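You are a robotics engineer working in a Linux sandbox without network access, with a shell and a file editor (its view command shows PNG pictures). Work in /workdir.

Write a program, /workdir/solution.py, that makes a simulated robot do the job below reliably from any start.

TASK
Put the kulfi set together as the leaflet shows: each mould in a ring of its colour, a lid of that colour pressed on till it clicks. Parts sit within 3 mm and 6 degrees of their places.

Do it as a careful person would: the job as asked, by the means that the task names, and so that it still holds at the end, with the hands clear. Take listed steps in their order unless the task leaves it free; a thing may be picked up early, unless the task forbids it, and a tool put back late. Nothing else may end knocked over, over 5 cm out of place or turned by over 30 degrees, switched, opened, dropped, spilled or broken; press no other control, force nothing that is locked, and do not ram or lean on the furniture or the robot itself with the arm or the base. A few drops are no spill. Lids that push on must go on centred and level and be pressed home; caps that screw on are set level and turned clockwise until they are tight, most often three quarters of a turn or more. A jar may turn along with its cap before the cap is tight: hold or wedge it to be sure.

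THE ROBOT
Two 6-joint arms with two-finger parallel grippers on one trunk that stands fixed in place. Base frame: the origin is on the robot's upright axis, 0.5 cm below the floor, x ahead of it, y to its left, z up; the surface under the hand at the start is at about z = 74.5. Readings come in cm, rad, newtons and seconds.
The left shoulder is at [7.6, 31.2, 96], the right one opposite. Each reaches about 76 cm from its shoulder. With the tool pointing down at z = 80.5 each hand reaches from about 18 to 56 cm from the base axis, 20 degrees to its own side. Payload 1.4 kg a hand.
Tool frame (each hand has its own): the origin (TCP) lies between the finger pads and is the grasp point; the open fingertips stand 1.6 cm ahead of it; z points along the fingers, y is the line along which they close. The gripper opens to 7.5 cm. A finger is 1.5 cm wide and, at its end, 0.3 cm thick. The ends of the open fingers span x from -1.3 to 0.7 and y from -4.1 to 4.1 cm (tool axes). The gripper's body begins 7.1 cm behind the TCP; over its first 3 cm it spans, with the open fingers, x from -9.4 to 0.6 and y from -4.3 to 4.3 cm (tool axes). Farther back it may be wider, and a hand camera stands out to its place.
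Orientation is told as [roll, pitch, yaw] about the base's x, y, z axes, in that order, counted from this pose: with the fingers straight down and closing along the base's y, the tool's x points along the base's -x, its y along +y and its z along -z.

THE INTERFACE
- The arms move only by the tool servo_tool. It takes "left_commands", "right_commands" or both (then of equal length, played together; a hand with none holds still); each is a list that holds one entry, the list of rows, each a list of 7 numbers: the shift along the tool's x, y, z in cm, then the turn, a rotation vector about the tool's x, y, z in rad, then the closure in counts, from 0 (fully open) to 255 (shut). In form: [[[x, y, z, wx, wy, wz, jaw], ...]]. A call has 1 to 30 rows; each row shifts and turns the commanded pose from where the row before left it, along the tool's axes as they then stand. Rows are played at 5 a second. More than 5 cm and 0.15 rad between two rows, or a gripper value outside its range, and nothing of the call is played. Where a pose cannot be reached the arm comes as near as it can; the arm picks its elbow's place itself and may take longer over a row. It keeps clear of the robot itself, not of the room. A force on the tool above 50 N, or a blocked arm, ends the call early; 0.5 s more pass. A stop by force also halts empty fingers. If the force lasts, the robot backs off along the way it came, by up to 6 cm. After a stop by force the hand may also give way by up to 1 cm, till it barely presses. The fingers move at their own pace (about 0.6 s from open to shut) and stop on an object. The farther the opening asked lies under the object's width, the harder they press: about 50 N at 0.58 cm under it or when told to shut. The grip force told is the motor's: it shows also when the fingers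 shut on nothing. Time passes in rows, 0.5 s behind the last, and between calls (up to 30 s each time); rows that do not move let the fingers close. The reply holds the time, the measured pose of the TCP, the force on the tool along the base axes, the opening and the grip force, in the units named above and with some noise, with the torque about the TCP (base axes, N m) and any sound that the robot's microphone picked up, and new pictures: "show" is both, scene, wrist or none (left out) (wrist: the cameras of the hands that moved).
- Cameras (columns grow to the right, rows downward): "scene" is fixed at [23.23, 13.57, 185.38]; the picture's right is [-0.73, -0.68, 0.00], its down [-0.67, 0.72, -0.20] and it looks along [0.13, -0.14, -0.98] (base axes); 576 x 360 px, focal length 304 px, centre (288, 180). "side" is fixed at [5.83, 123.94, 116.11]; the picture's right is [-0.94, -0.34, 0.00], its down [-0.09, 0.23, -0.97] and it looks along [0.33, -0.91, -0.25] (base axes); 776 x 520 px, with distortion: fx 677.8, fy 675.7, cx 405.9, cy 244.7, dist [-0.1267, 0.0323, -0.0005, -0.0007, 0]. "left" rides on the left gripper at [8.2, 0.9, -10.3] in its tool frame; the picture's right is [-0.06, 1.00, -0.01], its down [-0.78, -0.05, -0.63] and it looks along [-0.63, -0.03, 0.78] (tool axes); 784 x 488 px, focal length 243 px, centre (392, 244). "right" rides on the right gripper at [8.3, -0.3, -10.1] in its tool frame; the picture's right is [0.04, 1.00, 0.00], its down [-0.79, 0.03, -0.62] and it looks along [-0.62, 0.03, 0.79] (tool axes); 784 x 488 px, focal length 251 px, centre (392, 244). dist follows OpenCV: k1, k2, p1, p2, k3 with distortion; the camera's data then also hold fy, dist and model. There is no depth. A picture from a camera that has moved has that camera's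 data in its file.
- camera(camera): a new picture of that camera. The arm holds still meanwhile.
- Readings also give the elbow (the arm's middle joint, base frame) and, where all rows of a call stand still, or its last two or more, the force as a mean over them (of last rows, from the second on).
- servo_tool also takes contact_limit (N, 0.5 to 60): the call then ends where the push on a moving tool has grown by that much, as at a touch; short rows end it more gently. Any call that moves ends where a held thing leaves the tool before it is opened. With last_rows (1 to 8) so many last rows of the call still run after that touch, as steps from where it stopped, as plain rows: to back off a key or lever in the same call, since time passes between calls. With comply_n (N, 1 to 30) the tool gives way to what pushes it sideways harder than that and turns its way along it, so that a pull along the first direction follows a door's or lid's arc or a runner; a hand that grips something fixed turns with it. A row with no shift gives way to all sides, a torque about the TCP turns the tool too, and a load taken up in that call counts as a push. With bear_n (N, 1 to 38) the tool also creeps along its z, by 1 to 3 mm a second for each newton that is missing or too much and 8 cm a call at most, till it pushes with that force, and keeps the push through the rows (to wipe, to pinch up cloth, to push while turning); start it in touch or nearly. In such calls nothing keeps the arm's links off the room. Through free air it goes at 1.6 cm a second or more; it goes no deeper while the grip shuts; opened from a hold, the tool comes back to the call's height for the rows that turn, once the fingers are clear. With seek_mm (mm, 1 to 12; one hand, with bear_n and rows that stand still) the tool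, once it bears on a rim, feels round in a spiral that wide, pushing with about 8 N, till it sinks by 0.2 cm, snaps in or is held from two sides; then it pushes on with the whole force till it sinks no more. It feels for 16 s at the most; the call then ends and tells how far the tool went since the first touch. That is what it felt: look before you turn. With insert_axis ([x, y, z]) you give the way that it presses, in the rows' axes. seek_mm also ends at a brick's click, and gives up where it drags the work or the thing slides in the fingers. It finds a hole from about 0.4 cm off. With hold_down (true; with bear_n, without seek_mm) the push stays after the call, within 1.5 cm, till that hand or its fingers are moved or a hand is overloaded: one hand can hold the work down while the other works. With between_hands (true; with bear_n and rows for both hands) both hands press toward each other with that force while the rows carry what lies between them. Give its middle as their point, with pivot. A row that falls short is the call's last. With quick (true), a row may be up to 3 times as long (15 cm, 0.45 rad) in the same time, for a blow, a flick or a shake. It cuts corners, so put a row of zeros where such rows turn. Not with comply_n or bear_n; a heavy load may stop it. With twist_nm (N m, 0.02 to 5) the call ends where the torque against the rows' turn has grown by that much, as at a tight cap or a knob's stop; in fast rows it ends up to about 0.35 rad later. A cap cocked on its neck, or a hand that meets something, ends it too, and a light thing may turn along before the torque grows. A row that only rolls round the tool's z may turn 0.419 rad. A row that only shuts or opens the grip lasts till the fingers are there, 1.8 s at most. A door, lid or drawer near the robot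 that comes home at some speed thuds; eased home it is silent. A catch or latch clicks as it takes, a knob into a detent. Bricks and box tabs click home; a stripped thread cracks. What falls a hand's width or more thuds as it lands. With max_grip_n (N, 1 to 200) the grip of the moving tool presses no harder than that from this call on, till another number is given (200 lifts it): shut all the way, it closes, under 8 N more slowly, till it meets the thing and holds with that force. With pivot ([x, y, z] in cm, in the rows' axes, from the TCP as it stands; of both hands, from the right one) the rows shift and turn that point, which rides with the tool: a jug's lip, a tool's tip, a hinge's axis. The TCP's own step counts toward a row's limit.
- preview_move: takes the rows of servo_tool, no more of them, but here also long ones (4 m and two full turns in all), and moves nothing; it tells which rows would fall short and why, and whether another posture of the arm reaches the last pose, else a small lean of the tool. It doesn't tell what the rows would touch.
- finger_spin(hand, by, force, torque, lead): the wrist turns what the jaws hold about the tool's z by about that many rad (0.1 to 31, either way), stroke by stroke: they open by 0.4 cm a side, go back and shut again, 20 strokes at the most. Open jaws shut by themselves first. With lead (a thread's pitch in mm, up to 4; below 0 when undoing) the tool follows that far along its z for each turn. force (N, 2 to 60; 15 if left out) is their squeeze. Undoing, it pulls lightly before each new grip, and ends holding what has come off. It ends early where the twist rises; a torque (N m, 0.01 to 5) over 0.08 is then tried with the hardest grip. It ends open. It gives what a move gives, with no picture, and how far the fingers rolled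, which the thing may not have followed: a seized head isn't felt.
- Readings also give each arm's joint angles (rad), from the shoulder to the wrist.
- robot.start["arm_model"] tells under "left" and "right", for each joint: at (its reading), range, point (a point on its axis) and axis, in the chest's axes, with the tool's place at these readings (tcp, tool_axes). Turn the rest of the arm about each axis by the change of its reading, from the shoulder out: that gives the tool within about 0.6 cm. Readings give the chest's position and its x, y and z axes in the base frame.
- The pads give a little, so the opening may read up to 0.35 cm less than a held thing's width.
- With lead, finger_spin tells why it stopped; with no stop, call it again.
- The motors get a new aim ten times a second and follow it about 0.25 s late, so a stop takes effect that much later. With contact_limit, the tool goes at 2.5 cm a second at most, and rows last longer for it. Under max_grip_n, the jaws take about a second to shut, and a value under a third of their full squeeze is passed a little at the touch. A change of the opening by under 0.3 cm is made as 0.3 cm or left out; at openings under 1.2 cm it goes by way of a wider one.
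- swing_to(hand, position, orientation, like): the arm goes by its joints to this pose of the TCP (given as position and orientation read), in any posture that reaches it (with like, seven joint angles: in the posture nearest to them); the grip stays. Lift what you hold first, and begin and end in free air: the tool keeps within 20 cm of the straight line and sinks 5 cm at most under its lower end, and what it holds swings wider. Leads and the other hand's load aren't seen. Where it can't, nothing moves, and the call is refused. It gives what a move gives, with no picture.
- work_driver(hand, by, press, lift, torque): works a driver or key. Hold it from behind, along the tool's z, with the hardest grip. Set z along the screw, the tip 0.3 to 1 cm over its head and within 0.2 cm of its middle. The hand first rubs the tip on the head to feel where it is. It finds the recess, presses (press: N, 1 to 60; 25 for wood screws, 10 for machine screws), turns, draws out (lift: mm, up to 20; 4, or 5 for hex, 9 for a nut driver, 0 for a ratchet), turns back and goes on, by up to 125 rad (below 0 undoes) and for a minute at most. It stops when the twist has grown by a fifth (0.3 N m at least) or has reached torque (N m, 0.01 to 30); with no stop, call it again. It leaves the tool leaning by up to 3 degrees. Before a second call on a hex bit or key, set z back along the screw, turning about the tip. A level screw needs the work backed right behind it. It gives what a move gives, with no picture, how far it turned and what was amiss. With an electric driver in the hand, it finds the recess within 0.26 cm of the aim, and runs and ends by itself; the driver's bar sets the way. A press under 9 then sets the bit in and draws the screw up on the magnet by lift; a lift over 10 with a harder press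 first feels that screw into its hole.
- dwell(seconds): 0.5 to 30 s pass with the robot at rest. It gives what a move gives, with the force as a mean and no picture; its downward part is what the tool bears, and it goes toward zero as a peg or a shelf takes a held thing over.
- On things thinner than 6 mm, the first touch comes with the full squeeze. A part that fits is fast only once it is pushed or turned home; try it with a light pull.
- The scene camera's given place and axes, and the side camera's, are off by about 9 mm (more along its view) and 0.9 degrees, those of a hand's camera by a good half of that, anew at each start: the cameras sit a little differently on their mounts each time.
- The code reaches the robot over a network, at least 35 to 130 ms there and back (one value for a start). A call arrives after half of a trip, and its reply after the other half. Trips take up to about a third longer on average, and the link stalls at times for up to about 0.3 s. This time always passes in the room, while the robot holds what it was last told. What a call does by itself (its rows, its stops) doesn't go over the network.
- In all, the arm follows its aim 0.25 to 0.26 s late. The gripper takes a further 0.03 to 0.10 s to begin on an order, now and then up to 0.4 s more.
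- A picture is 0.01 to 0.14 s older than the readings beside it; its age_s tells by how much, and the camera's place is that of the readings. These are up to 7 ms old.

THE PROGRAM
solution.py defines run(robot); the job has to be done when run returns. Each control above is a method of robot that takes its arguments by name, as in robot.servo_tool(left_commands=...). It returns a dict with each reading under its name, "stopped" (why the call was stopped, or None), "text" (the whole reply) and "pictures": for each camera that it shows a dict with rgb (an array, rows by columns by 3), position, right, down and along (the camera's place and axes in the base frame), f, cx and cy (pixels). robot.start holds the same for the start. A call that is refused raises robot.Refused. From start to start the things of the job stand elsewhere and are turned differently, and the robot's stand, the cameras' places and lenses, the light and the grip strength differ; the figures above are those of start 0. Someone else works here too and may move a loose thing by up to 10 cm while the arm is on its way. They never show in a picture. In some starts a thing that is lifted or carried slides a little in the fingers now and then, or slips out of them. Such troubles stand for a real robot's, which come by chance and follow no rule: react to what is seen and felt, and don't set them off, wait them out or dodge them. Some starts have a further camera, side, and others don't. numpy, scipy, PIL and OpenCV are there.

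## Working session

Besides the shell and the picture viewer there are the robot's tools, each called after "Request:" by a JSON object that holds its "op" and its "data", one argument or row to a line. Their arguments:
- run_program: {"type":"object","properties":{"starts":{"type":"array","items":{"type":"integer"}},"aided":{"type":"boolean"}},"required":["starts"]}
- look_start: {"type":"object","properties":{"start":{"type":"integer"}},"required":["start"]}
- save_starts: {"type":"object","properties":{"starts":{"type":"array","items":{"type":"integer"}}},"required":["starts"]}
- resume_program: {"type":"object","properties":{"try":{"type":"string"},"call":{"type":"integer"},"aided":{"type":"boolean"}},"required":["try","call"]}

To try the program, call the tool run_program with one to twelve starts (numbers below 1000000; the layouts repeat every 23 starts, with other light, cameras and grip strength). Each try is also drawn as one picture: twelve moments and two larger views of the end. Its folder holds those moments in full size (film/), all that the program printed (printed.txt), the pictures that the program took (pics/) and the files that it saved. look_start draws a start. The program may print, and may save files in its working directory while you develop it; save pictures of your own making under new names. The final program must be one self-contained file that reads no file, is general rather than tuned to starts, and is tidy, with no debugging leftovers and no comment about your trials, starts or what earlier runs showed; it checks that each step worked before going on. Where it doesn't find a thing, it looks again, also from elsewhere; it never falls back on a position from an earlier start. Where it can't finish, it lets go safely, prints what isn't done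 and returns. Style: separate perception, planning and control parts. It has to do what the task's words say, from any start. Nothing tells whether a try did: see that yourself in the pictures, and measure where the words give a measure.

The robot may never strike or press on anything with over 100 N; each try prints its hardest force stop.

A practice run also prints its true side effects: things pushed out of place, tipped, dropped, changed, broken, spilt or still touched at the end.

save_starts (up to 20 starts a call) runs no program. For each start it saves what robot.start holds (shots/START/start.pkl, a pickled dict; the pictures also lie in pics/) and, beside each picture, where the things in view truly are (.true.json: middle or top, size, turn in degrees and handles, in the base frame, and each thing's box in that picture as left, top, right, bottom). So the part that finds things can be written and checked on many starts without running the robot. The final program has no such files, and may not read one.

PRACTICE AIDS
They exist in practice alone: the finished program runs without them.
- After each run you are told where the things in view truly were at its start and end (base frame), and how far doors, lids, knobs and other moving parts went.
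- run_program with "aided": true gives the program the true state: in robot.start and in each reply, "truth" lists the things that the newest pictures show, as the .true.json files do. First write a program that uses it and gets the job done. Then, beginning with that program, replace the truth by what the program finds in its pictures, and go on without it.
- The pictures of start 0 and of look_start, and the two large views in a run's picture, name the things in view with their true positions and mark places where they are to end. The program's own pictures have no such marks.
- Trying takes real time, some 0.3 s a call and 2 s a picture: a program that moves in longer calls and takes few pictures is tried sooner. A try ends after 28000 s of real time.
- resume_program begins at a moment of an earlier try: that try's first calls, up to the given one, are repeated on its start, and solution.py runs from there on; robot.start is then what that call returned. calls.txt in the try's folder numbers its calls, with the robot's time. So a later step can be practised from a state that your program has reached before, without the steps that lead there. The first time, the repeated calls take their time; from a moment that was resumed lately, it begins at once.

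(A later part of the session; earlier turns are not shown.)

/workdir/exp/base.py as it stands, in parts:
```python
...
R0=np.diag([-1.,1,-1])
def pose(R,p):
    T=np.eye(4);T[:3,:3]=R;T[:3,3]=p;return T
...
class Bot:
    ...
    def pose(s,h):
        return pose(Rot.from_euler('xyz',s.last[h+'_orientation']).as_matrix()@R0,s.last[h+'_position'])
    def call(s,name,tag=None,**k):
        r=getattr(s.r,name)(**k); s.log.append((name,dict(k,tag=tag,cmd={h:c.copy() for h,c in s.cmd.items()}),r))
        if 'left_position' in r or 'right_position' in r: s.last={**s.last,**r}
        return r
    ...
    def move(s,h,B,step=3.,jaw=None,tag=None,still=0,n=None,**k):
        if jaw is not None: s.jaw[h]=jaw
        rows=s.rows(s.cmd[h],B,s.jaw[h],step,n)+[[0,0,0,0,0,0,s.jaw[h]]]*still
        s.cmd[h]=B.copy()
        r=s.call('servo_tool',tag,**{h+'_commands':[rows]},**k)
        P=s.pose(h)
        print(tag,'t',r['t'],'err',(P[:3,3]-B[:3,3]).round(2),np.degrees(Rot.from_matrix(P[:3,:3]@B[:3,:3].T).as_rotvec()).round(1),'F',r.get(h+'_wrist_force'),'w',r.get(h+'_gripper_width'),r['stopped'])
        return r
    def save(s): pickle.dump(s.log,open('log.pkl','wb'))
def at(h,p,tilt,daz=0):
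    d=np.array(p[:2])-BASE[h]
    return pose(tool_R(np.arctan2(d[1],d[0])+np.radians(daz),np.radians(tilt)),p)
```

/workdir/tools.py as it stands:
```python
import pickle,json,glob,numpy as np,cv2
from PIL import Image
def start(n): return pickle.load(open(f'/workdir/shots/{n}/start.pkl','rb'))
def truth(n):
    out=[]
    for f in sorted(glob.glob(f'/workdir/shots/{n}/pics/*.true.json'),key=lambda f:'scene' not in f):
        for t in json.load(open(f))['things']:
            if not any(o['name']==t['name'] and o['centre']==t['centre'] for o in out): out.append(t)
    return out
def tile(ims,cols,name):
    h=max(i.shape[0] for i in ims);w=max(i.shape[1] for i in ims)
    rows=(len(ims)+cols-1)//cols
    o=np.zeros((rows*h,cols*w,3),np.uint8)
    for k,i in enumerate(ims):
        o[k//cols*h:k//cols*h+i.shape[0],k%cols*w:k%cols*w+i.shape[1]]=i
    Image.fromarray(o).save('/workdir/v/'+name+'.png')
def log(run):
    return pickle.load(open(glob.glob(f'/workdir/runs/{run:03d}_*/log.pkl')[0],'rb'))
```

View /workdir/v/a.png

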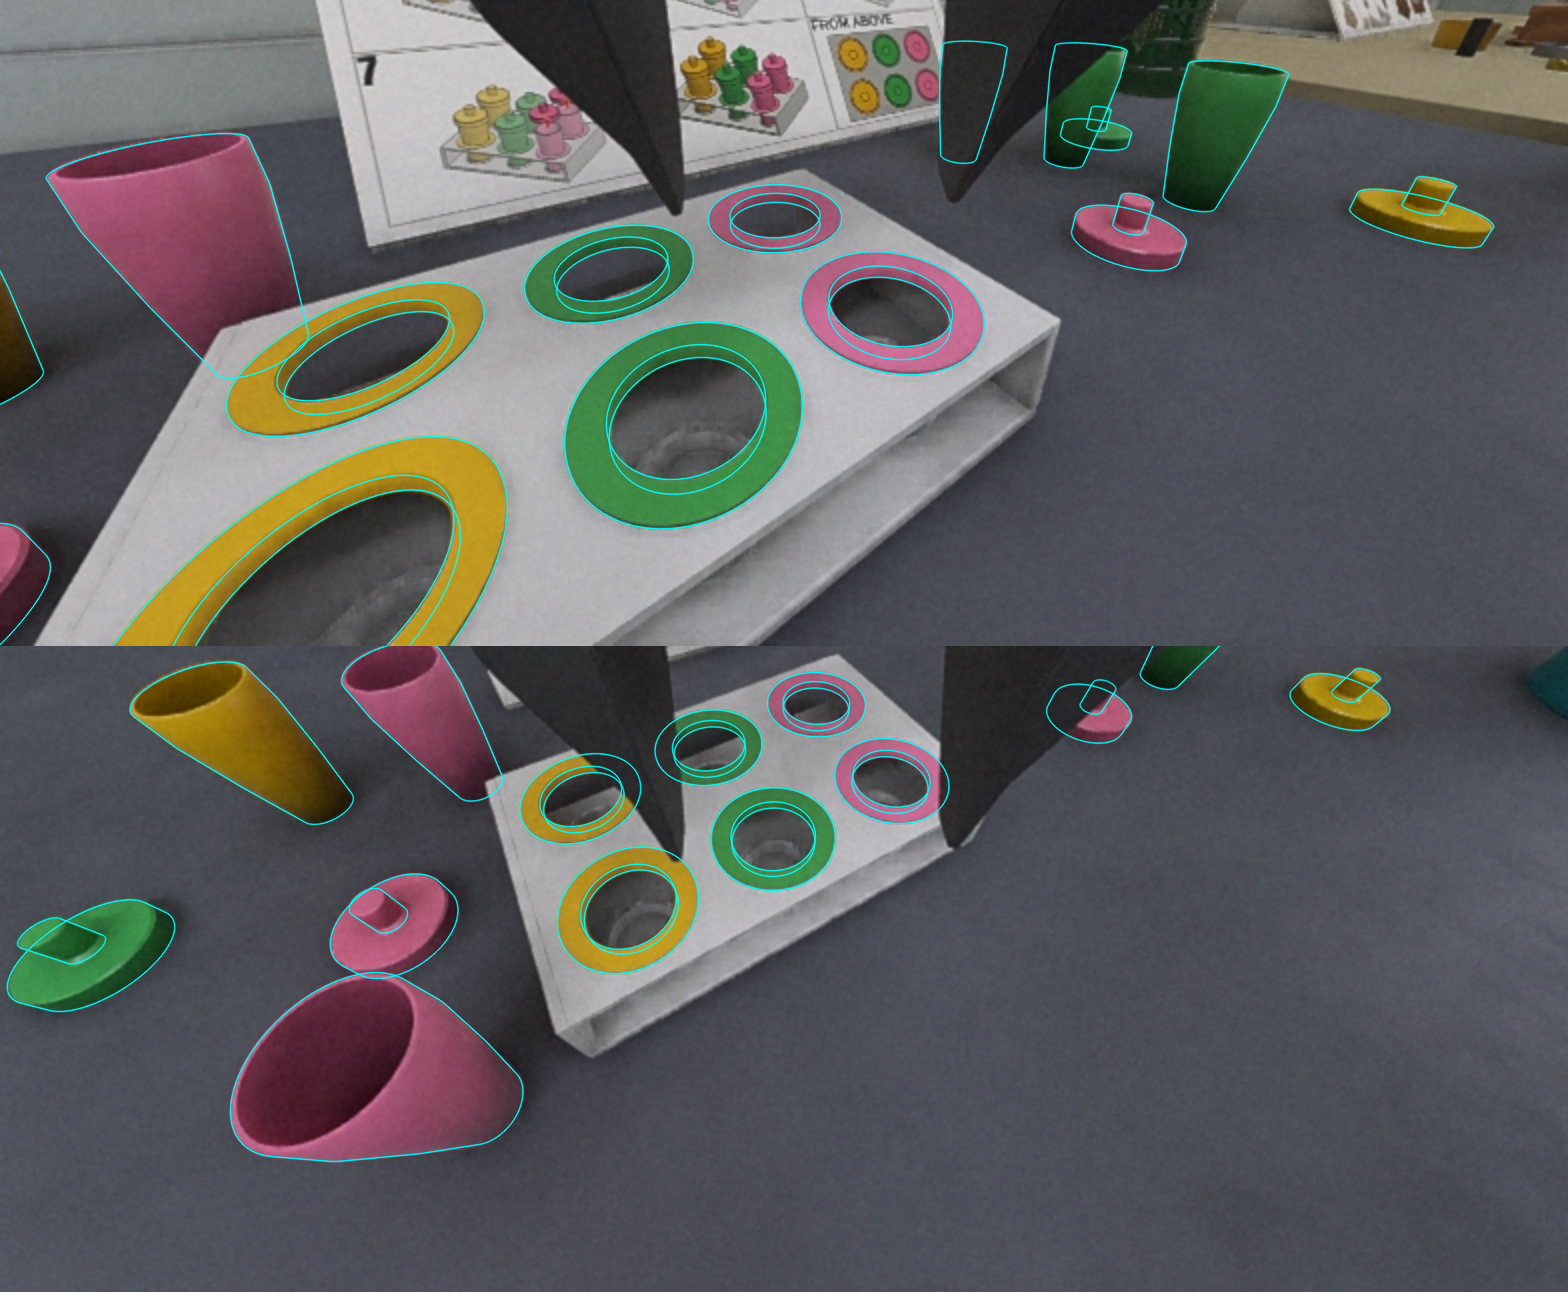

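```bash
cd /workdir && cat >> exp/base.py <<'E'
def settle(b,h,T,n=4,tol=0.08):
    for i in range(n):
        e=T[:3,3]-b.pose(h)[:3,3]
        if np.linalg.norm(e)<tol: break
        C=b.cmd[h].copy();C[:3,3]+=e;b.move(h,C,tag=' fix')
def near(r,name,p):
    return min((t for t in r['truth'] if t['name']==name),key=lambda t:np.linalg.norm(np.array(t['centre'])-p))
def shift(b,h,d,**k):
    C=b.cmd[h].copy();C[:3,3]+=d;return b.move(h,C,**k)
def extra(r):
    print('      ',{k:v for k,v in r.items() if not k.startswith(('left_','right_','chest','left joints')) and k not in('t','text','truth','pictures')},r['left_gripper_force'],r['left_position'])
E
cat > exp/e2.py <<'E'
def run(robot):
    b=Bot(robot);h='left';E=np.array([.15,.3,-.25]);tl=20
    def show(name):
        r=b.last; t=near(r,name,b.pose(h)[:3,3]); print('   ->',t['centre'],t['tilt'],t['foot_top_z']); extra(r); return t
    try:
        b.move(h,at(h,[40,15,98],20),tag='a')
        b.move(h,at(h,[50,10,86],20),tag='f0',show='wrist',still=2)
        for j in(100,200,255,0):
            b.move(h,b.cmd[h],jaw=j,tag='f%d'%j,show='wrist',still=2)
        b.call('camera',camera='side')
        b.move(h,at(h,[50,10,92],20),tag='up')
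        m=np.array(near(b.last,'kulfi mould',[44.6,25,78])['centre'])
        b.move(h,at(h,m+[0,0,12]-E,tl),tag='over',show='wrist')
        m=np.array(near(b.last,'kulfi mould',[44.6,25,78])['centre'])
        T=at(h,m+[0,0,3.2]-E,tl);b.move(h,T,tag='down',step=2);settle(b,h,T)
        b.call('camera',camera='left')
        b.move(h,b.cmd[h],jaw=255,tag='grip',max_grip_n=15,show='wrist',still=3);show('kulfi mould')
        shift(b,h,[0,0,10],tag='lift',show='wrist');show('kulfi mould')
        st=near(b.last,'kulfi stand',[50,10,76]);R=Rot.from_euler('z',st['yaw'],degrees=True)
        ring=np.array([*st['centre'][:2],74.5])+R.apply([6.65,-3.325,0]);print('ring',ring)
        b.move(h,at(h,ring+[0,0,17],tl),tag='carry');show('kulfi mould')
        shift(b,h,[0,0,-4],tag='hover');t=show('kulfi mould')
        for i in range(3):
            shift(b,h,[*(ring-t['centre'])[:2],0],tag='al');t=show('kulfi mould')
        b.call('camera',camera='left')
        for i in range(2):
            shift(b,h,[*(ring-t['centre'])[:2],-2],tag='in',step=1,show='wrist');t=show('kulfi mould')
        for i in range(5):
            shift(b,h,[0,0,-.5],tag='in',contact_limit=5);t=show('kulfi mould')
            if b.last['stopped']: break
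        b.move(h,b.cmd[h],jaw=50,tag='open',show='wrist',still=2);show('kulfi mould')
        shift(b,h,[0,0,10],tag='lift',show='wrist');mo=show('kulfi mould')
        m=np.array(near(b.last,'mould lid',[54,28,76])['centre'])
        b.move(h,at(h,m+[0,0,14]-E,tl),tag='over',show='wrist',jaw=120)
        m=np.array(near(b.last,'mould lid',[54,28,76])['centre'])
        T=at(h,m+[-.3,0,1.7]-E,tl);b.move(h,T,tag='down',step=2);settle(b,h,T)
        b.call('camera',camera='left')
        b.move(h,b.cmd[h],jaw=255,tag='grip',max_grip_n=40,show='wrist',still=3);show('mould lid')
        b.call('camera',camera='side')
        shift(b,h,[0,0,14],tag='lift',show='wrist');show('mould lid')
        ring[:2]=mo['centre'][:2]
        b.move(h,at(h,ring+[0,0,17],tl),tag='carry');show('mould lid')
        shift(b,h,[0,0,-4],tag='hover');t=show('mould lid')
        for i in range(3):
            shift(b,h,[*(ring-t['centre'])[:2],0],tag='al');t=show('mould lid')
        b.call('camera',camera='left')
        for i in range(9):
            shift(b,h,[*(ring-t['centre'])[:2],-.4],tag='press',show='wrist');t=show('mould lid')
        r=b.move(h,b.cmd[h],tag='bear',still=8,bear_n=20,show='wrist');show('mould lid')
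        b.move(h,b.cmd[h],jaw=120,tag='open',show='wrist',still=2);show('mould lid')
        shift(b,h,[0,0,5],tag='lift',show='wrist');show('mould lid');show('kulfi mould')
    finally: b.save()
E
cat exp/base.py exp/e2.py > solution.py
```

```text
(no output)
```

Request:
{"op": "run_program", "data": {
  "starts": [0],
  "aided": true
}}

```text
start 0: the program ran to its end; ended at 66 s after 57 calls; force stops 0; side effects: the hand isn't clear of ks mould5; picture: runs/004_start0/film.png
truly, at the start (base frame, cm): kulfi stand middle [50.8, 5.4, 76.6], turned -86.0 degrees; kulfi mould middle [63.3, -14.9, 78.7], turned 100.0 degrees; kulfi mould middle [64.4, 31.8, 78.7], turned 120.0 degrees; kulfi mould middle [51.2, -21.7, 78.7], turned 114.0 degrees; kulfi mould middle [58.9, -21.0, 78.7], turned 69.0 degrees; kulfi mould middle [62.3, 23.8, 78.7], turned 85.0 degrees; kulfi mould middle [44.6, 25.0, 78.7], turned 123.0 degrees; mould lid middle [43.7, -29.5, 75.8], turned 100.0 degrees; mould lid middle [44.1, 46.7, 75.8], turned 37.0 degrees; mould lid middle [60.5, -27.4, 75.8], turned 92.0 degrees; mould lid middle [58.6, 40.1, 75.8], turned 72.0 degrees; mould lid middle [50.5, -13.3, 75.8], turned 58.0 degrees; mould lid middle [54.1, 27.9, 75.8], turned 119.0 degrees; canister middle [34.2, -46.9, 82.7], turned -122.0 degrees; dark green bottle middle [67.1, -47.6, 87.1], turned -164.0 degrees
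truly, at the end (base frame, cm): kulfi stand middle [50.8, 5.4, 76.6], turned -86.0 degrees; kulfi mould middle [63.3, -14.9, 78.7], turned 100.0 degrees; kulfi mould middle [64.4, 31.8, 78.7], turned 120.0 degrees; kulfi mould middle [51.2, -21.7, 78.7], turned 114.0 degrees; kulfi mould middle [58.9, -21.0, 78.7], turned 69.0 degrees; kulfi mould middle [62.3, 23.8, 78.7], turned 85.0 degrees; kulfi mould middle [48.0, -1.5, 79.4], turned 99.0 degrees; mould lid middle [43.7, -29.5, 75.8], turned 100.0 degrees; mould lid middle [44.1, 46.7, 75.8], turned 37.0 degrees; mould lid middle [60.5, -27.4, 75.8], turned 92.0 degrees; mould lid middle [58.6, 40.1, 75.8], turned 72.0 degrees; mould lid middle [50.5, -13.3, 75.8], turned 58.0 degrees; mould lid middle [48.0, -1.5, 84.1], turned 82.0 degrees; canister middle [34.2, -46.9, 82.7], turned -122.0 degrees; leaflet middle [79.7, -0.8, 88.8], turned -88.0 degrees; dark green bottle middle [67.1, -47.6, 87.1], turned -164.0 degrees
56, 47.0, 1.27], 'tool_axes': [[-1.0, -0.0024, 0.001], [-0.0024, 1.0, -0.002], [-0.001, -0.002, -1.0]]}, 'right': {'at': [-0.53774, 0.09756, 0.0, 1.75598, 1.29503, 1.58965, -0.53215], 'range': [[-2.58309, 3.01942], [-1.53589, 2.05949], [0.0, 0.0], [0.03491, 3.05433], [-1.53589, 1.53589], [0.03491, 3.10669], [-2.05949, 2.05949]], 'point': [[6.0, -30.0, -4.09], [7.72, -31.02, 0.0], [7.72, -31.02, 0.0], [9.93, -32.34, 26.27], [31.57, -45.25, 25.2], [34.92, -47.25, 17.77], [31.47, -45.27, 14.27]], 'axis': [[0.0, 0.0, 1.0], [0.5122, 0.8589, 0.0], [0.0, 0.0, 0.0], [0.5122, 0.8589, 0.0], [0.5122, 0.8589, 0.0], [-0.8588, 0.5122, 0.0069], [-0.0156, -0.0127, -0.9998]], 'slides': [False, False, False, False, False, False, False], 'tcp': [26.87, -45.41, 1.24], 'tool_axes': [[-0.9999, 0.0057, 0.0155], [0.0055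, 0.9999, -0.0127], [-0.0156, -0.0127, -0.9998]]}}, 'heard': 'snap'} 0.1 [48.61, -2.05, 85.86]
   -> [48.0, -1.5, 79.4] 0 [75.2, 83.5]
       {'stopped': None, 'arm_model': {'left': {'at': [-0.6182, 0.08447, 0.0, 1.76645, 1.29259, 1.56975, -0.61575], 'range': [[-2.58309, 3.01942], [-1.53589, 2.05949], [0.0, 0.0], [0.03491, 3.05433], [-1.53589, 1.53589], [0.03491, 3.10669], [-2.05949, 2.05949]], 'point': [[6.0, 30.0, -4.09], [7.63, 31.16, 0.0], [7.63, 31.16, 0.0], [9.45, 32.45, 26.31], [29.99, 47.05, 25.3], [33.19, 49.34, 17.89], [29.97, 47.04, 14.37]], 'axis': [[0.0, 0.0, -1.0], [-0.5795, 0.815, 0.0], [0.0, 0.0, 0.0], [-0.5795, 0.815, 0.0], [-0.5795, 0.815, 0.0], [0.815, 0.5795, -0.002], [0.001, 0.002, 1.0]], 'slides': [False, False, False, False, False, False, False], 'tcp': [25.56, 47.0, 1.27], 'tool_axes': [[-1.0, -0.0024, 0.001], [-0.0024, 1.0, -0.002], [-0.001, -0.002, -1.0]]}, 'right': {'at': [-0.53774, 0.09756, 0.0, 1.75598, 1.29503, 1.58965, -0.53215], 'range': [[-2.58309, 3.01942], [-1.53589, 2.05949], [0.0, 0.0], [0.03491, 3.05433], [-1.53589, 1.53589], [0.03491, 3.10669], [-2.05949, 2.05949]], 'point': [[6.0, -30.0, -4.09], [7.72, -31.02, 0.0], [7.72, -31.02, 0.0], [9.93, -32.34, 26.27], [31.57, -45.25, 25.2], [34.92, -47.25, 17.77], [31.47, -45.27, 14.27]], 'axis': [[0.0, 0.0, 1.0], [0.5122, 0.8589, 0.0], [0.0, 0.0, 0.0], [0.5122, 0.8589, 0.0], [0.5122, 0.8589, 0.0], [-0.8588, 0.5122, 0.0069], [-0.0156, -0.0127, -0.9998]], 'slides': [False, False, False, False, False, False, False], 'tcp': [26.87, -45.41, 1.24], 'tool_axes': [[-0.9999, 0.0057, 0.0155], [0.0055, 0.9999, -0.0127], [-0.0156, -0.0127, -0.9998]]}}, 'heard': 'snap'} 0.1 [48.61, -2.05, 85.86]
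```

```bash
cd /workdir && sed -i "s/'truth','pictures')/'truth','pictures','arm_model')/" exp/base.py && python3 -c "
from tools import *
L=log(4)
for i,(n,k,r) in enumerate(L):
    if 'left_position' not in r or i==0: print(i,n,list(r['pictures']));continue
    p=np.array(r['left_position'])
    o=[]
    for nm in ('kulfi mould','mould lid'):
        t=min((t for t in r['truth'] if t['name']==nm),key=lambda t:np.linalg.norm(t['centre']-p))
        if np.linalg.norm(t['centre']-p)<9:o+=[t['centre'],t['tilt']]
    print(i,k['tag'],p,(p-k['cmd']['left'][:3,3]).round(1),r['left_wrist_force'],r['left_gripper_width'],r['left_gripper_force'],*o,r['stopped'] or '',r.get('heard',''))
def g(i): return cv2.resize(L[i][2]['pictures']['left']['rgb'][::-1,::-1][130:400,270:540],None,fx=1.6,fy=1.6,interpolation=cv2.INTER_CUBIC)
I=[i for i,e in enumerate(L) if 'left' in e[2]['pictures']];print(I)
tile([g(I[k]) for k in (1,4,8,10,12,14,17,18,20,22,24,31)],4,'a')
"
```

```text
0 start ['scene', 'right', 'left', 'side']
1 a [39.55 15.45 98.06] [-0.5  0.4  0.1] [-3.2, 2.5, -2.0] 7.5 0.0  
2 f0 [49.63 10.09 86.23] [-0.4  0.1  0.2] [-2.7, 1.1, -0.8] 7.5 0.1  
3 f100 [49.71 10.04 86.22] [-0.3  0.   0.2] [-2.5, 1.4, -0.8] 4.61 0.1  
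4 f200 [49.7  10.02 86.22] [-0.3  0.   0.2] [-1.2, 1.0, 0.8] 1.6 0.1  
5 f255 [49.71 10.03 86.22] [-0.3  0.   0.2] [-2.5, 0.7, 0.0] 0.0 38.7  
6 f0 [49.71 10.03 86.22] [-0.3  0.   0.2] [-2.5, 1.2, 0.5] 7.5 0.0  
7 camera ['side']
8 up [49.87  9.97 91.03] [-0.1 -0.  -1. ] [-3.6, 2.5, -2.1] 7.5 0.1  
9 over [44.16 24.78 90.57] [-0.3  0.1 -0.4] [2.7, -1.0, 0.3] 7.5 0.1  
10 down [44.59 24.6  82.78] [ 0.1 -0.1  0.6] [-0.3, 0.3, 2.0] 7.5 0.0 [44.6, 25.0, 78.7] 0  
11  fix [44.47 24.73 82.13] [ 0.2 -0.1  0.6] [-0.1, 0.8, 0.5] 7.5 0.1 [44.6, 25.0, 78.7] 0  
12 camera ['left']
13 grip [44.41 24.74 81.85] [ 0.1 -0.1  0.3] [-0.7, 0.7, 0.2] 4.13 10.3 [44.5, 24.8, 78.7] 2  
14 lift [44.03 24.84 90.63] [-0.3  0.  -0.9] [-2.3, -0.2, -2.6] 4.13 10.4 [44.0, 24.8, 87.5] 3  
15 carry [48.1  -1.32 92.09] [0.2 0.1 0.6] [-5.7, 5.1, -1.7] 4.13 10.7 [48.2, -1.0, 88.8] 2  
16 hover [47.99 -1.28 87.44] [ 0.   0.2 -0.1] [5.0, -3.0, 0.5] 4.13 10.4 [48.0, -0.8, 84.1] 3  
17 al [47.98 -1.86 87.78] [0.1 0.3 0.3] [-3.5, 1.8, -1.5] 4.13 10.3 [48.0, -1.5, 84.5] 2  
18 al [47.98 -1.87 87.79] [0.1 0.2 0.3] [-2.5, 1.8, -0.2] 4.13 10.7 [48.0, -1.5, 84.5] 2  
19 al [47.98 -1.87 87.79] [0.2 0.2 0.3] [-3.0, 2.1, -0.7] 4.13 10.7 [48.0, -1.5, 84.5] 2  
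20 camera ['left']
21 in [47.91 -1.83 86.18] [0.2 0.2 0.7] [1.3, -1.5, 1.3] 4.13 10.4 [48.0, -1.4, 82.9] 2  
22 in [47.96 -1.93 84.45] [0.3 0.2 1. ] [0.4, -0.4, 2.5] 4.13 10.5 [48.1, -1.5, 81.2] 2  
23 in [47.99 -1.94 83.94] [0.3 0.2 0.9] [0.1, 0.0, 0.8] 4.13 9.9 [48.1, -1.5, 80.7] 2  
24 in [48.   -1.92 83.32] [0.3 0.2 0.8] [2.6, -0.2, 0.9] 4.13 10.1 [48.1, -1.5, 80.0] 2  
25 in [47.99 -1.95 82.91] [0.3 0.1 0.9] [0.7, -0.4, 1.7] 4.11 10.1 [48.0, -1.5, 79.6] 2  
26 in [47.98 -1.94 82.65] [0.3 0.2 1.2] [2.9, -1.2, 3.1] 4.11 10.4 [48.0, -1.5, 79.4] 2  
27 in [48.11 -1.92 82.35] [0.4 0.2 1.3] [3.2, -2.2, 5.5] 4.02 12.0 [48.0, -1.5, 79.4] 1  
28 open [48.12 -1.94 82.31] [0.4 0.2 1.3] [1.1, -1.5, 1.2] 6.02 0.0 [47.9, -1.5, 79.4] 0  
29 lift [47.98 -1.87 90.46] [ 0.3  0.2 -0.5] [-1.3, 1.6, -0.7] 6.02 0.1  
30 over [53.77 27.55 89.82] [-0.2 -0.  -0.2] [-2.8, 0.9, -0.2] 4.08 0.0  
31 down [54.04 27.57 78.52] [ 0.4 -0.   0.8] [-2.1, -1.0, 1.3] 4.08 0.1 [54.1, 27.9, 75.8] 0  
32  fix [53.53 27.46 77.71] [ 0.3 -0.2  0.7] [-0.8, -0.4, 0.5] 4.08 0.0 [54.1, 27.9, 75.8] 0  
33  fix [53.52 27.6  77.69] [ 0.1 -0.2  0.7] [-1.3, -0.2, 0.4] 4.08 0.0 [54.1, 27.9, 75.8] 0  
34  fix [53.45 27.63 77.48] [-0.1 -0.1  0.4] [-2.7, -0.3, 0.5] 4.08 0.0 [54.1, 27.9, 75.8] 0  
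35  fix [53.84 27.59 77.73] [ 0.1 -0.1  0.4] [-2.1, 0.9, 1.1] 4.08 0.1 [54.1, 27.9, 75.8] 0  
36 camera ['left']
37 grip [53.83 27.59 77.74] [ 0.1 -0.1  0.4] [-1.5, -0.9, 1.6] 1.3 34.3 [54.1, 27.4, 75.8] 0  
38 camera ['side']
39 lift [53.65 27.9  90.05] [-0.1  0.2 -1.3] [-0.2, 0.3, -2.5] 1.3 33.9 [53.9, 27.7, 88.1] 2  
40 carry [48.18 -1.61 92.09] [ 0.3 -0.1  0.6] [3.0, -2.2, 1.3] 1.3 34.6 [48.3, -1.5, 90.0] 0  
41 hover [47.93 -1.34 87.14] [ 0.   0.2 -0.4] [3.8, -3.3, 0.2] 1.3 34.1 [47.9, -1.5, 79.4] 0 [48.0, -1.2, 85.1] 1  
42 al [47.86 -1.45 87.13] [ 0.1  0.4 -0.4] [-2.5, 2.1, -1.4] 1.3 34.3 [47.9, -1.5, 79.4] 0 [48.0, -1.3, 85.1] 1  
43 al [47.78 -1.72 87.24] [ 0.1  0.3 -0.3] [-0.4, 1.8, -0.1] 1.3 34.5 [47.9, -1.5, 79.4] 0 [47.9, -1.5, 85.2] 1  
44 al [47.78 -1.72 87.24] [ 0.1  0.3 -0.3] [-2.4, 1.5, -0.6] 1.3 33.1 [47.9, -1.5, 79.4] 0 [47.9, -1.5, 85.2] 1  
45 camera ['left']
46 press [47.84 -1.79 87.25] [0.1 0.2 0.2] [1.0, -0.4, 1.0] 1.3 34.6 [47.9, -1.5, 79.4] 0 [48.0, -1.6, 85.2] 1  
47 press [47.73 -1.67 86.53] [ 0.1  0.2 -0.2] [2.2, -2.2, 1.0] 1.3 33.9 [47.9, -1.5, 79.4] 1 [47.8, -1.5, 84.5] 1  
48 press [47.86 -1.79 86.49] [0.2 0.1 0.2] [5.0, -3.0, 0.8] 1.3 34.1 [48.0, -1.5, 79.4] 1 [48.0, -1.6, 84.4] 1  
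49 press [47.9  -1.76 86.25] [0.3 0.  0.4] [3.0, -1.1, 3.2] 1.3 34.4 [48.0, -1.5, 79.4] 1 [48.0, -1.6, 84.2] 1  
50 press [47.86 -1.73 86.22] [ 0.4 -0.   0.7] [3.1, -2.1, 4.8] 1.3 33.7 [47.9, -1.5, 79.3] 0 [48.0, -1.6, 84.2] 0  
51 press [47.81 -1.71 86.18] [ 0.4 -0.1  1.1] [3.4, -1.6, 5.6] 1.3 34.1 [47.9, -1.5, 79.3] 0 [48.0, -1.5, 84.2] 0  
52 press [47.82 -1.72 86.16] [ 0.5 -0.1  1.5] [4.3, -2.8, 6.2] 1.3 34.0 [48.0, -1.5, 79.3] 0 [48.0, -1.5, 84.2] 1  
53 press [47.81 -1.72 86.09] [ 0.6 -0.1  1.8] [1.6, -2.5, 7.4] 1.3 34.6 [48.0, -1.5, 79.3] 0 [48.0, -1.6, 84.2] 1  
54 press [47.79 -1.7  86.06] [ 0.7 -0.2  2.2] [1.6, -1.2, 8.2] 1.3 34.4 [48.0, -1.5, 79.3] 0 [48.0, -1.6, 84.2] 1  
55 bear [48.58 -2.17 85.82] [ 1.5 -0.7  1.9] [-7.6, 5.4, 15.3] 1.3 34.1 [48.1, -1.5, 79.5] 7 [48.6, -1.9, 84.2] 7  snap
56 open [49.54 -2.79 85.43] [ 2.4 -1.3  1.5] [-3.1, 2.5, 11.1] 4.0 0.6 [48.2, -1.4, 79.5] 6 [48.7, -1.5, 84.2] 7  
57 lift [48.61 -2.05 85.86] [ 1.5 -0.6 -3. ] [-4.9, 4.0, -1.2] 4.0 0.1 [48.0, -1.5, 79.4] 0 [48.0, -1.5, 84.1] 0  
[0, 2, 3, 4, 5, 6, 9, 12, 13, 14, 20, 21, 22, 28, 29, 30, 36, 37, 39, 45, 46, 47, 48, 49, 50, 51, 52, 53, 54, 55, 56, 57]
```

View /workdir/v/a.png

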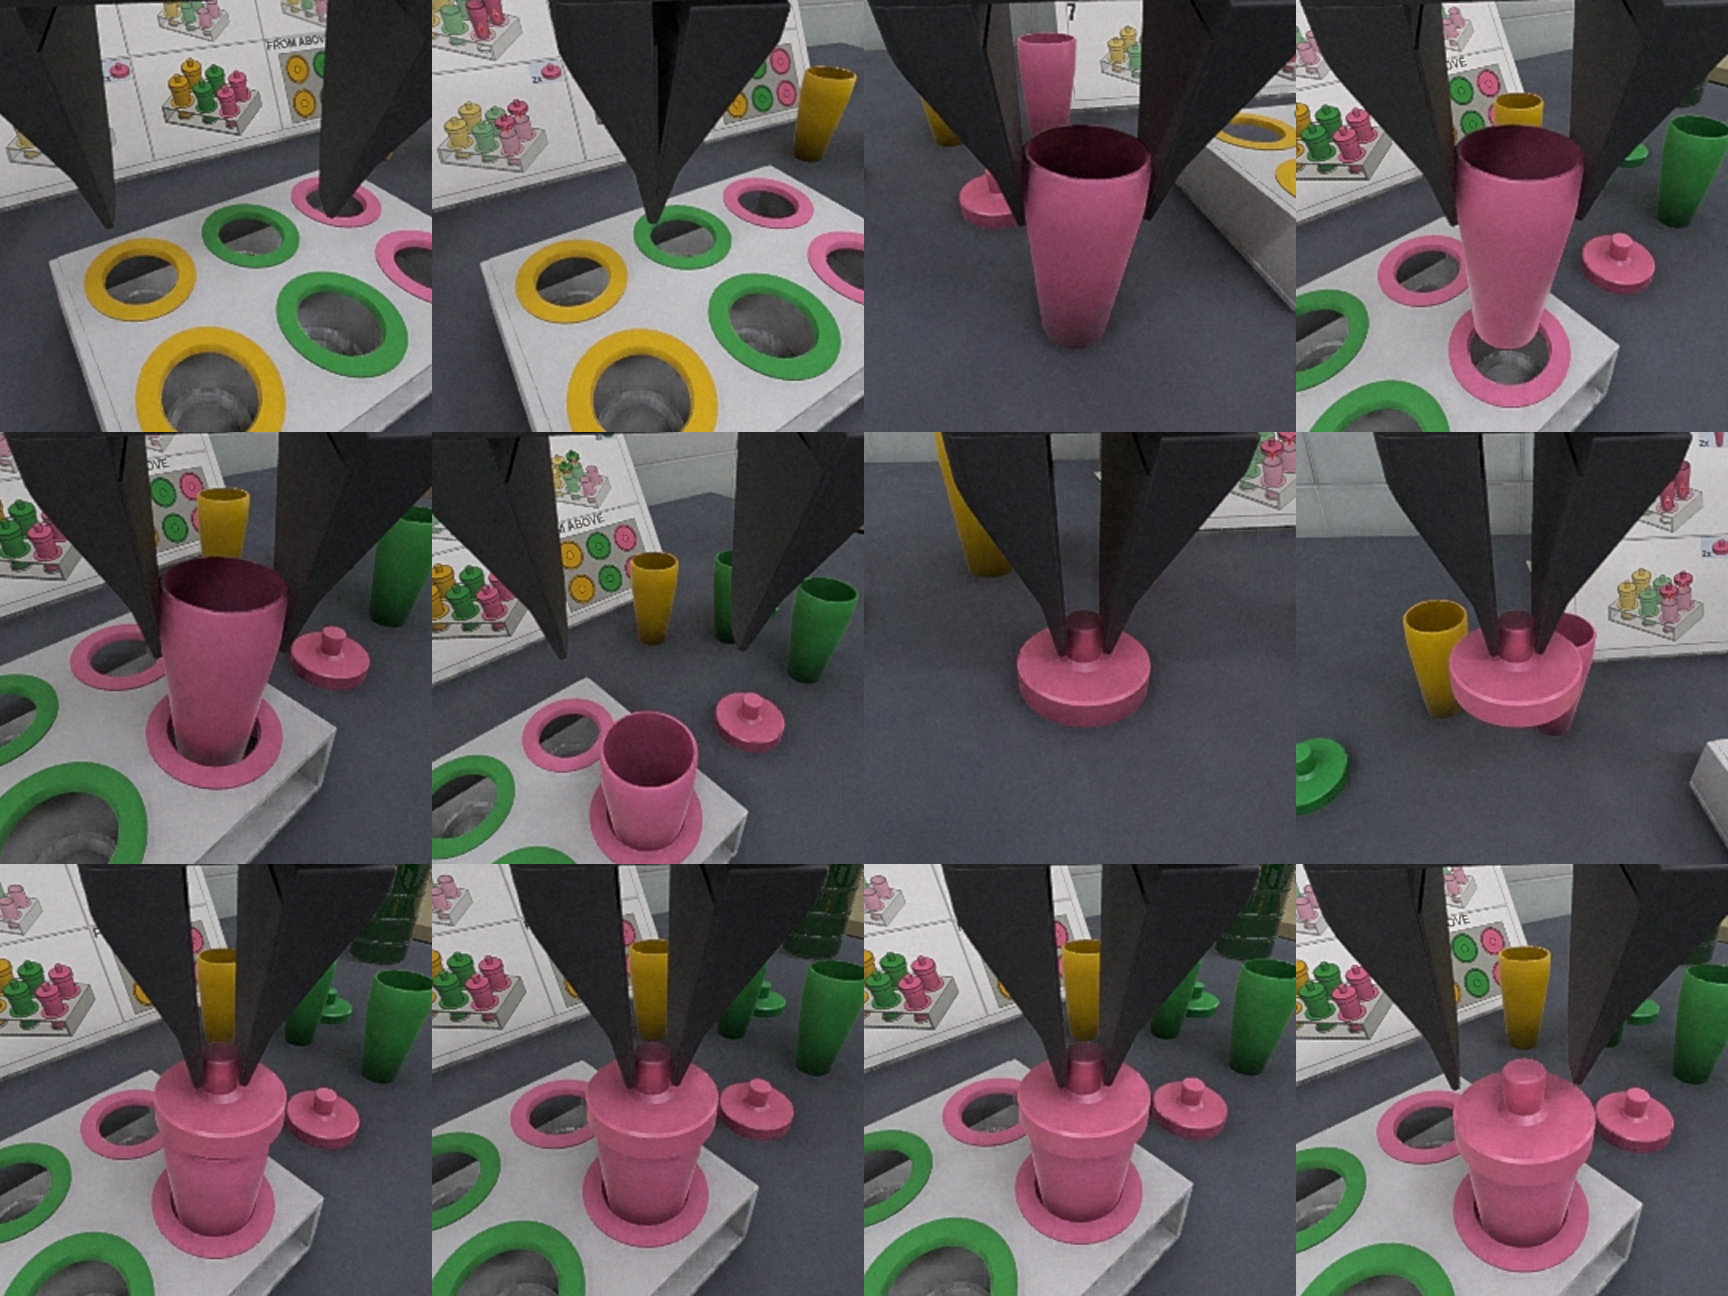

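```bash
cd /workdir && cat >> exp/base.py <<'E'
def rv(w): return cv2.Rodrigues(np.asarray(w,float))[0]
def lg(R): return Rot.from_matrix(R).as_rotvec()
J6=[0,1,3,4,5,6]
class Kin:
    def __init__(s,start,h):
        m=start['arm_model'][h];c=np.array(start['chest position']);A=np.array(start['chest axes']).T
        s.at=np.array(m['at'])[J6];s.lim=np.array(m['range'])[J6]
        s.pt=np.array(m['point'])[J6]@A.T+c;s.ax=np.array(m['axis'])[J6]@A.T;s.ax/=np.linalg.norm(s.ax,axis=1)[:,None]
        u,_,v=np.linalg.svd(A@np.array(m['tool_axes']).T);s.T=pose(u@v,A@m['tcp']+c)
    def fk(s,q):
        R=np.eye(3);t=np.zeros(3);P=[];A=[]
        for p,a,d in zip(s.pt,s.ax,q-s.at):
            P.append(R@p+t);A.append(R@a);r=rv(a*d);t=t+R@(p-r@p);R=R@r
        T=pose(R,t)@s.T;P=np.array(P);A=np.array(A)
        return T,np.vstack([np.cross(A,T[:3,3]-P).T,A.T]),P
    def ik(s,T,q):
        q=q.copy()
        for _ in range(30):
            F,J,_=s.fk(q);e=np.r_[T[:3,3]-F[:3,3],lg(T[:3,:3]@F[:3,:3].T)]
            d=np.linalg.solve(J,e);q+=d*min(1,.3/abs(d).max())
            if abs(d).max()<1e-7:break
        return q
E
python3 -c "
import sys;sys.path+=['exp']
from tools import *;from base import *
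np.set_printoptions(precision=1,suppress=True,linewidth=200)
for run in(3,4):
  L=log(run);K=Kin(L[0][2],'left');qp=K.at
  for i,(n,k,r) in enumerate(L):
    if 'left_position' not in r or i==0 or (run==3 and 15<i<37): continue
    T=pose(Rot.from_euler('xyz',r['left_orientation']).as_matrix()@R0,r['left_position']);q=np.array(r['left_joint angles'])[J6]
    qc=K.ik(k['cmd']['left'],q);qm=K.ik(T,q);F,J,_=K.fk(q)
    tau=J.T@np.r_[np.array(r['left_wrist_force'])/100,r['left_wrist_torque']]
    f=lambda v:' '.join('%5.0f'%x for x in v)
    print('%2d'%i,'fk',f((F-T)[:3,3]*100),'| step',f((qc-qp)*1e3),'| err',f((qm-qc)*1e3),'| tau',f(tau*100));qp=qc
"
```

```text
 1 fk     2     2     4 | step  1033   139  -193  -297     1   616 | err    -9   -16    16     7   -10   -14 | tau   -34    63   154   105    12    -6
 2 fk    -2     2    -2 | step    -0     0    -0    -0    -0    -0 | err   -10   -17    17     7   -12   -15 | tau    11    -0    45    46    -4    -2
 3 fk    -2     2    -2 | step     0     0     0     0     0     0 | err   -10   -17    17     7   -12   -15 | tau   -19    26    66    47     7    -8
 4 fk    -2    -2     1 | step    -2     7    -9     2    -1    -2 | err    -9   -18    19     4   -12   -13 | tau     3    27    97    78    -0    -1
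 5 fk    -3    -5    -1 | step    -2     7    -9     2    -1    -2 | err    -7   -18    20     3   -11   -12 | tau   -33    32    79    58    13    -6
 6 fk     1     2    -2 | step    -2     7    -9     2    -1    -2 | err    -5   -18    22     2   -10    -8 | tau    24    10    45    38   -12    -2
 7 fk    -0    -0    -1 | step    -2     7    -9     2    -1    -2 | err    -6   -15    15    -1   -10    -7 | tau    -6    61   154   108     1     2
 8 fk    -1     1    -5 | step    -2     7    -9     2    -1    -2 | err    -3   -18    19    -1    -9    -5 | tau     8    26    91    72    -6     5
 9 fk    -0     2    -8 | step     2    -7     9    -2     1     2 | err    -3   -13    12    -1    -9    -6 | tau   -13   -16    -0    13     4    -4
10 fk    -1    -1    -9 | step     2    -7     9    -2     1     2 | err    -4    -6     2     2   -10    -8 | tau    -1   -12   -43   -31    -1     0
11 fk    -4    -4     0 | step     2    -7     9    -2     1     2 | err    -6     2    -6     3   -11   -10 | tau   -43   -34   -55   -30    13    -2
12 fk    -2    -2    -3 | step     2    -7     9    -2     1     2 | err    -7     8     0     3   -11   -12 | tau    -8   -37   -86   -56     1     1
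13 fk    -2    -2    -6 | step     2    -7     9    -2     1     2 | err    -6    10    -0     3   -11   -11 | tau   -15   -14   -66   -51     6    -6
14 fk     1    -3    -4 | step     2    -7     9    -2     1     2 | err    -8    11    -4     5   -12    -9 | tau    18    17    10    -3    -5    -3
15 fk    -2     1    -3 | step    -5    -3     4    -1    -2    -5 | err    -4    14    -8     6   -10    -4 | tau    -8   -18   -52   -35     1    -4
37 fk    -0     2    -6 | step    61   301   -95  -207     1     3 | err    -2   -13     5    18    -4     4 | tau    -9    40   107    80     5    -5
38 fk    -1    -1     1 | step     9   179  -125   -54    -0    -0 | err    -4   -14    12     8    -4     4 | tau   -45    12    60    55    12    -7
39 fk    -3     1    -4 | step    17   -15   155  -314     0    -0 | err    -3     3   -10    17    -2     3 | tau    37   -26   -51   -33   -13     3
40 fk     2     2    -6 | step     0   -62   277  -389     0    -0 | err    -1    16   -15    20     1     1 | tau    13     9   -46   -31    -9     3
41 fk    -1    -2    -3 | step   -57   215  -668  1152    -0     0 | err     7   -13     5    -6    -3     0 | tau    39    45    99    77   -19     7
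42 fk    -1    -4     3 | step    22  -188   306  -254  -109  -669 | err    -4    24   -17    18     9     8 | tau     8   -23   -74   -54    -5    -3
43 fk     1     2     3 | step    94    22  -107   -81   286  1183 | err    -4   -10    21   -11    -6    -6 | tau    34    24    47    33   -11    -3
44 fk     0     1    -2 | step   -80  -253   317   238  -177  -514 | err     5    13   -11    -5    14     8 | tau    18   -39   -84   -51    -6     6
45 fk    -8     1    -6 | step   -83  -319   608  -463     0     0 | err     6    14   -16    18    12     7 | tau   -11    -2   -47   -36     5    -1
46 fk     2     2     3 | step  -268   331  -641   310    -0    -0 | err     3   -11     9    -9     1    -8 | tau    34    47    87    51   -12     6
47 fk     1    -1    -2 | step     2   103    10  -114    -0    -0 | err     0   -17     2     9     2    -9 | tau   -14    -9    16    24    11    -5
48 fk     4    -0    -0 | step  -542    80  -210   129    -0    -0 | err    11   -16    20   -17     4     2 | tau    25    42    84    54    -9    -2
49 fk    -3     3    -3 | step    -0   107   158  -265     0    -0 | err     8   -13    -9    11     4     1 | tau    -9    75   131    82     3    -1
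 1 fk     2     2     4 | step  1033   139  -193  -297     1   616 | err    -9   -16    16     7   -10   -14 | tau   -34    63   154   105    12    -6
 2 fk     1    -3     1 | step    11   508  -272  -236    -0    -0 | err    -1   -13    12     6    -8    -2 | tau     8    66   110    74    -6    -0
 3 fk    -2    -0    -8 | step     0    -0     0     0     0     0 | err    -1   -11     9     5    -8    -3 | tau   -11    68   110    75     1     0
 4 fk    -1     2    -8 | step     0     0     0     0     0     0 | err    -0   -11     9     5    -8    -3 | tau   -21   -20    24    35     7    -1
 5 fk    -2     1    -8 | step     0    -0     0    -0     0     0 | err    -1   -11     9     5    -8    -3 | tau    20    28    79    65   -12     3
 6 fk    -2     1    -8 | step     0     0     0     0     0     0 | err    -1   -11     9     5    -8    -3 | tau    -2     7    70    67    -4     0
 8 fk    -1    -1     3 | step    -0   -31  -187   218    -0    -0 | err    -1    18     5    -4    -8    -4 | tau   -37   110   159   103    12    -3
 9 fk    -3     3    -1 | step  -290  -383   622  -238     0     0 | err    -3     5     7     2    -4     1 | tau    23   -14   -82   -57   -13     5
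10 fk    -1    -1    -3 | step    -0   131   194  -325    -0    -0 | err     1   -16    -3     7    -1     2 | tau   -10   -59   -29    10     5    -1
11 fk    -1     3     2 | step    -2     8    17   -25    -1    -2 | err     1   -14    -5     9    -1     3 | tau   -32   -11    -1     7    15    -2
13 fk     3    -1    -4 | step    -0    -0     0     0    -0    -0 | err     1   -10     1    -0     1     2 | tau   -24     2    23    16     9    -1
14 fk    -0     2    -2 | step    -0  -150  -220   370     0    -0 | err    -0    13    16   -11     0     1 | tau    14   102   137    59    -4     6
15 fk    -6    -6    -4 | step   509   644 -1036   392     1     2 | err    -4   -11    -1     1     2     5 | tau   -38   108   190   183    12    -0
16 fk    -5    -3    -7 | step     0   -23   202  -179     0     0 | err    -3    14   -25    23     2     6 | tau   -36   -66  -145  -132    14     1
17 fk     2    -0     6 | step    11    23   -43    20     4    10 | err    -5    -9     6     1    -1    -3 | tau    37   109   137   101   -12     2
18 fk    -2     4    -1 | step     0    -4     8    -4     0     0 | err    -5    -5    -3     5    -1    -3 | tau     2    33    76    72    -2     3
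19 fk    -2     4    -1 | step     0    -4     8    -3     0     0 | err    -5    -1   -10     9    -1    -3 | tau     9    66   107    91    -3    -1
21 fk     3    -0     1 | step     0     1    78   -79     0     0 | err    -5    -1   -25    26    -1    -3 | tau    22   -81   -84   -49    -7     2
22 fk    -4    -1    -5 | step     2    12    57   -69     1     2 | err    -6    -9   -20    22    -1    -4 | tau     6  -129   -84   -20    -3    -1
23 fk    -1    -5    -4 | step     0     4    12   -16     0     0 | err    -6    -6   -26    27    -1    -4 | tau    -1   -37   -21    -0     2    -3
24 fk    -1    -8     5 | step     0     5    12   -16     0     0 | err    -6    -6   -22    22    -2    -5 | tau   -76   -71   -84   -54    24    -5
25 fk    -0    -5     4 | step    -0     5    11   -16     0    -0 | err    -6    -5   -26    27    -1    -4 | tau    -7   -93   -68   -23     1     1
26 fk     0    -5     4 | step     0     5    10   -16    -0    -0 | err    -6    -9   -29    34    -1    -4 | tau   -43  -187  -166   -76    10    -1
27 fk    -5    -0    -4 | step     0     6    10   -15     0     0 | err    -6   -19   -16    22     4    -3 | tau   -11  -320  -260  -105     5    -0
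28 fk    -4     0    -9 | step    -0     0    -0     0    -0    -0 | err    -6   -20   -13    17     4    -4 | tau    28   -80   -81   -43    -8     2
29 fk    -0     2    -3 | step     0   -22  -359   380     0     0 | err    -5     2    18   -20     4    -5 | tau   -28    42    57    47    10    -1
30 fk     4     3     5 | step  -607  -269   513  -245    -4   -12 | err     3     3     3     3     7     7 | tau   -38    28    82    70    15    -2
31 fk    -2     0     0 | step     0   138   270  -408     0     0 | err     1    -7   -19    17     5     6 | tau    49   -17    45    51   -15     8
32 fk     4     4     1 | step    -0     1    32   -34    -0    -0 | err     5   -10   -13    16     8     8 | tau    24    -5    19    21    -7    -2
33 fk     3     0     2 | step    -3     3    -8     5    -1    -3 | err     5   -12    -8    14     8    10 | tau    14     7    38    31    -2    -1
34 fk    -1    -2    -4 | step    -0     3    -9     6    -0    -0 | err     5   -11     3     6     8     9 | tau    14    26    84    62    -1     7
35 fk     1    -0    -0 | step     0     2   -16    14     0     0 | err     5   -11     5    -5     9    10 | tau   -41   -13    47    45    20    -3
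37 fk     4     2     3 | step    -0     0    -0     0    -0    -0 | err     5   -10     3    -2     6     6 | tau    46   -43    14    32    -9     3
39 fk     2    -2    -3 | step     0  -163  -296   459     0     0 | err    -2    20    16   -19     4     4 | tau   -17   105    67     3     8     1
40 fk    -2    -3     1 | step   597   276  -491   215     1     3 | err    -1    -4   -13    -1     5     7 | tau    -2   -76  -106   -90     2    -1
41 fk    -0     0    -2 | step    -0   -23   201  -179     0    -0 | err    -2    14   -13    11     4     5 | tau    14   -49  -123  -116    -5     7
42 fk     1    -7     3 | step     6     6   -12     5     2     6 | err    -5     8    -2     6     3     2 | tau   -12    99   120    83     3     2
43 fk    -1    -6     3 | step     4     3    -5     2     1     4 | err    -5     6    -1     4     0    -2 | tau   -59    20    39    37    18    -8
44 fk     5     3     3 | step    -0    -0     0    -0    -0    -0 | err    -5     6    -1     4     0    -2 | tau    12    55    86    70    -7     3
46 fk    -2    -3    -2 | step    -0     0    15   -16     0     0 | err    -4     7   -19    17     1    -1 | tau   -15   -56   -51   -25     5    -1
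47 fk    -4    -4     2 | step    -0    -8    30   -22    -0    -0 | err    -4    14   -21    18     1    -2 | tau    24   -72   -98   -70    -9     0
48 fk    -2    -4    -1 | step    -1     6     5   -11    -0    -1 | err    -3     9   -25    20     2    -0 | tau   -31   -88  -161  -135     5    -4
49 fk    -2     3    -5 | step    -0    -7    28   -22    -0    -0 | err    -3    11   -35    24     3    -0 | tau   -48  -186  -165   -81    15    -5
50 fk     2     4    -4 | step    -0    -6    27   -21    -0    -0 | err    -2     5   -36    25     4     0 | tau   -10  -269  -227  -100     6    -2
51 fk    -1    -5     3 | step    -0    -5    26   -20    -0    -0 | err    -2    -5   -31    20     3     0 | tau   -39  -308  -251  -103    16    -7
52 fk    -2    -3    -3 | step     1    -2    19   -17     0     1 | err    -3    -9   -38    26     5     0 | tau   -16  -351  -306  -139     3    -5
53 fk    -1    -4     1 | step     1    -1    18   -17     0     1 | err    -4   -14   -41    29     5    -1 | tau    53  -394  -287   -95   -21     7
54 fk     0    -5     1 | step    -0    -4    23   -19    -0    -0 | err    -3   -23   -38    26     5    -1 | tau    -1  -419  -285   -74     2    -1
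55 fk    -2    -2    -4 | step     0     0     0    -0     0     0 | err    -4    10   -86    27    10    -1 | tau    13  -679  -209   154     1     1
56 fk    -1    -7     4 | step     0     0    -0     0    -0     0 | err    -4    22   -82   -30    14    -3 | tau   -11  -533  -235    33    21    -5
57 fk    -6    -6    -3 | step    -0   -22  -160   181     0    -0 | err    -4    77   -19   -72    15    -3 | tau   -13   121   190   153     6    -2
```

```bash
cd /workdir && cat > exp/e3.py <<'E'
def run(robot):
    b=Bot(robot);rng=np.random.default_rng(1);D=[]
    lo=np.array([3,11,12,8,5,5])*1e-3
    def send(h,C,n,still=0):
        rows=b.rows(b.cmd[h],C,0,3.,n)+[[0]*7]*still;b.cmd[h]=C.copy()
        b.last=robot.servo_tool(**{h+'_commands':[rows]})
    for h,sg in(('left',1),('right',-1)):
        K=Kin(robot.start,h)
        for p,tl in(([36,12*sg,88],15),([48,5*sg,88],20),([55,2*sg,88],35)):
            send(h,at(h,np.array(p)+[0,0,8],tl),None)
            T0=at(h,p,tl);send(h,T0,None)
            for k in range(10):
                T=T0.copy();T[:3,3]+=rng.normal(size=3)*[.2,.2,.4]
                o=[]
                for it in range(5):
                    q=K.ik(b.pose(h),np.array(b.last[h+'_joint angles'])[J6]);qc=K.ik(b.cmd[h],q);qt=K.ik(T,q);e=qt-q;lead=qc-q
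                    new=np.where(abs(e)<.7e-3,qc,qt+np.sign(e)*np.maximum(lo,lead*np.sign(e)))
                    send(h,K.fk(new)[0],1 if k<5 else 3)
                    q2=K.ik(b.pose(h),q);D.append((h,p,k,it,q,qc,qt,new,q2))
                    o.append(' '.join('%3.0f'%x for x in(b.pose(h)-T)[:3,3]*100))
                print(h,p,k,' | '.join(o))
        send(h,at(h,[45,10*sg,98],15),None);send(h,at(h,[28,35*sg,100],0),None)
    pickle.dump(D,open('log.pkl','wb'))
E
cat exp/base.py exp/e3.py > solution.py
```

```text
(no output)
```

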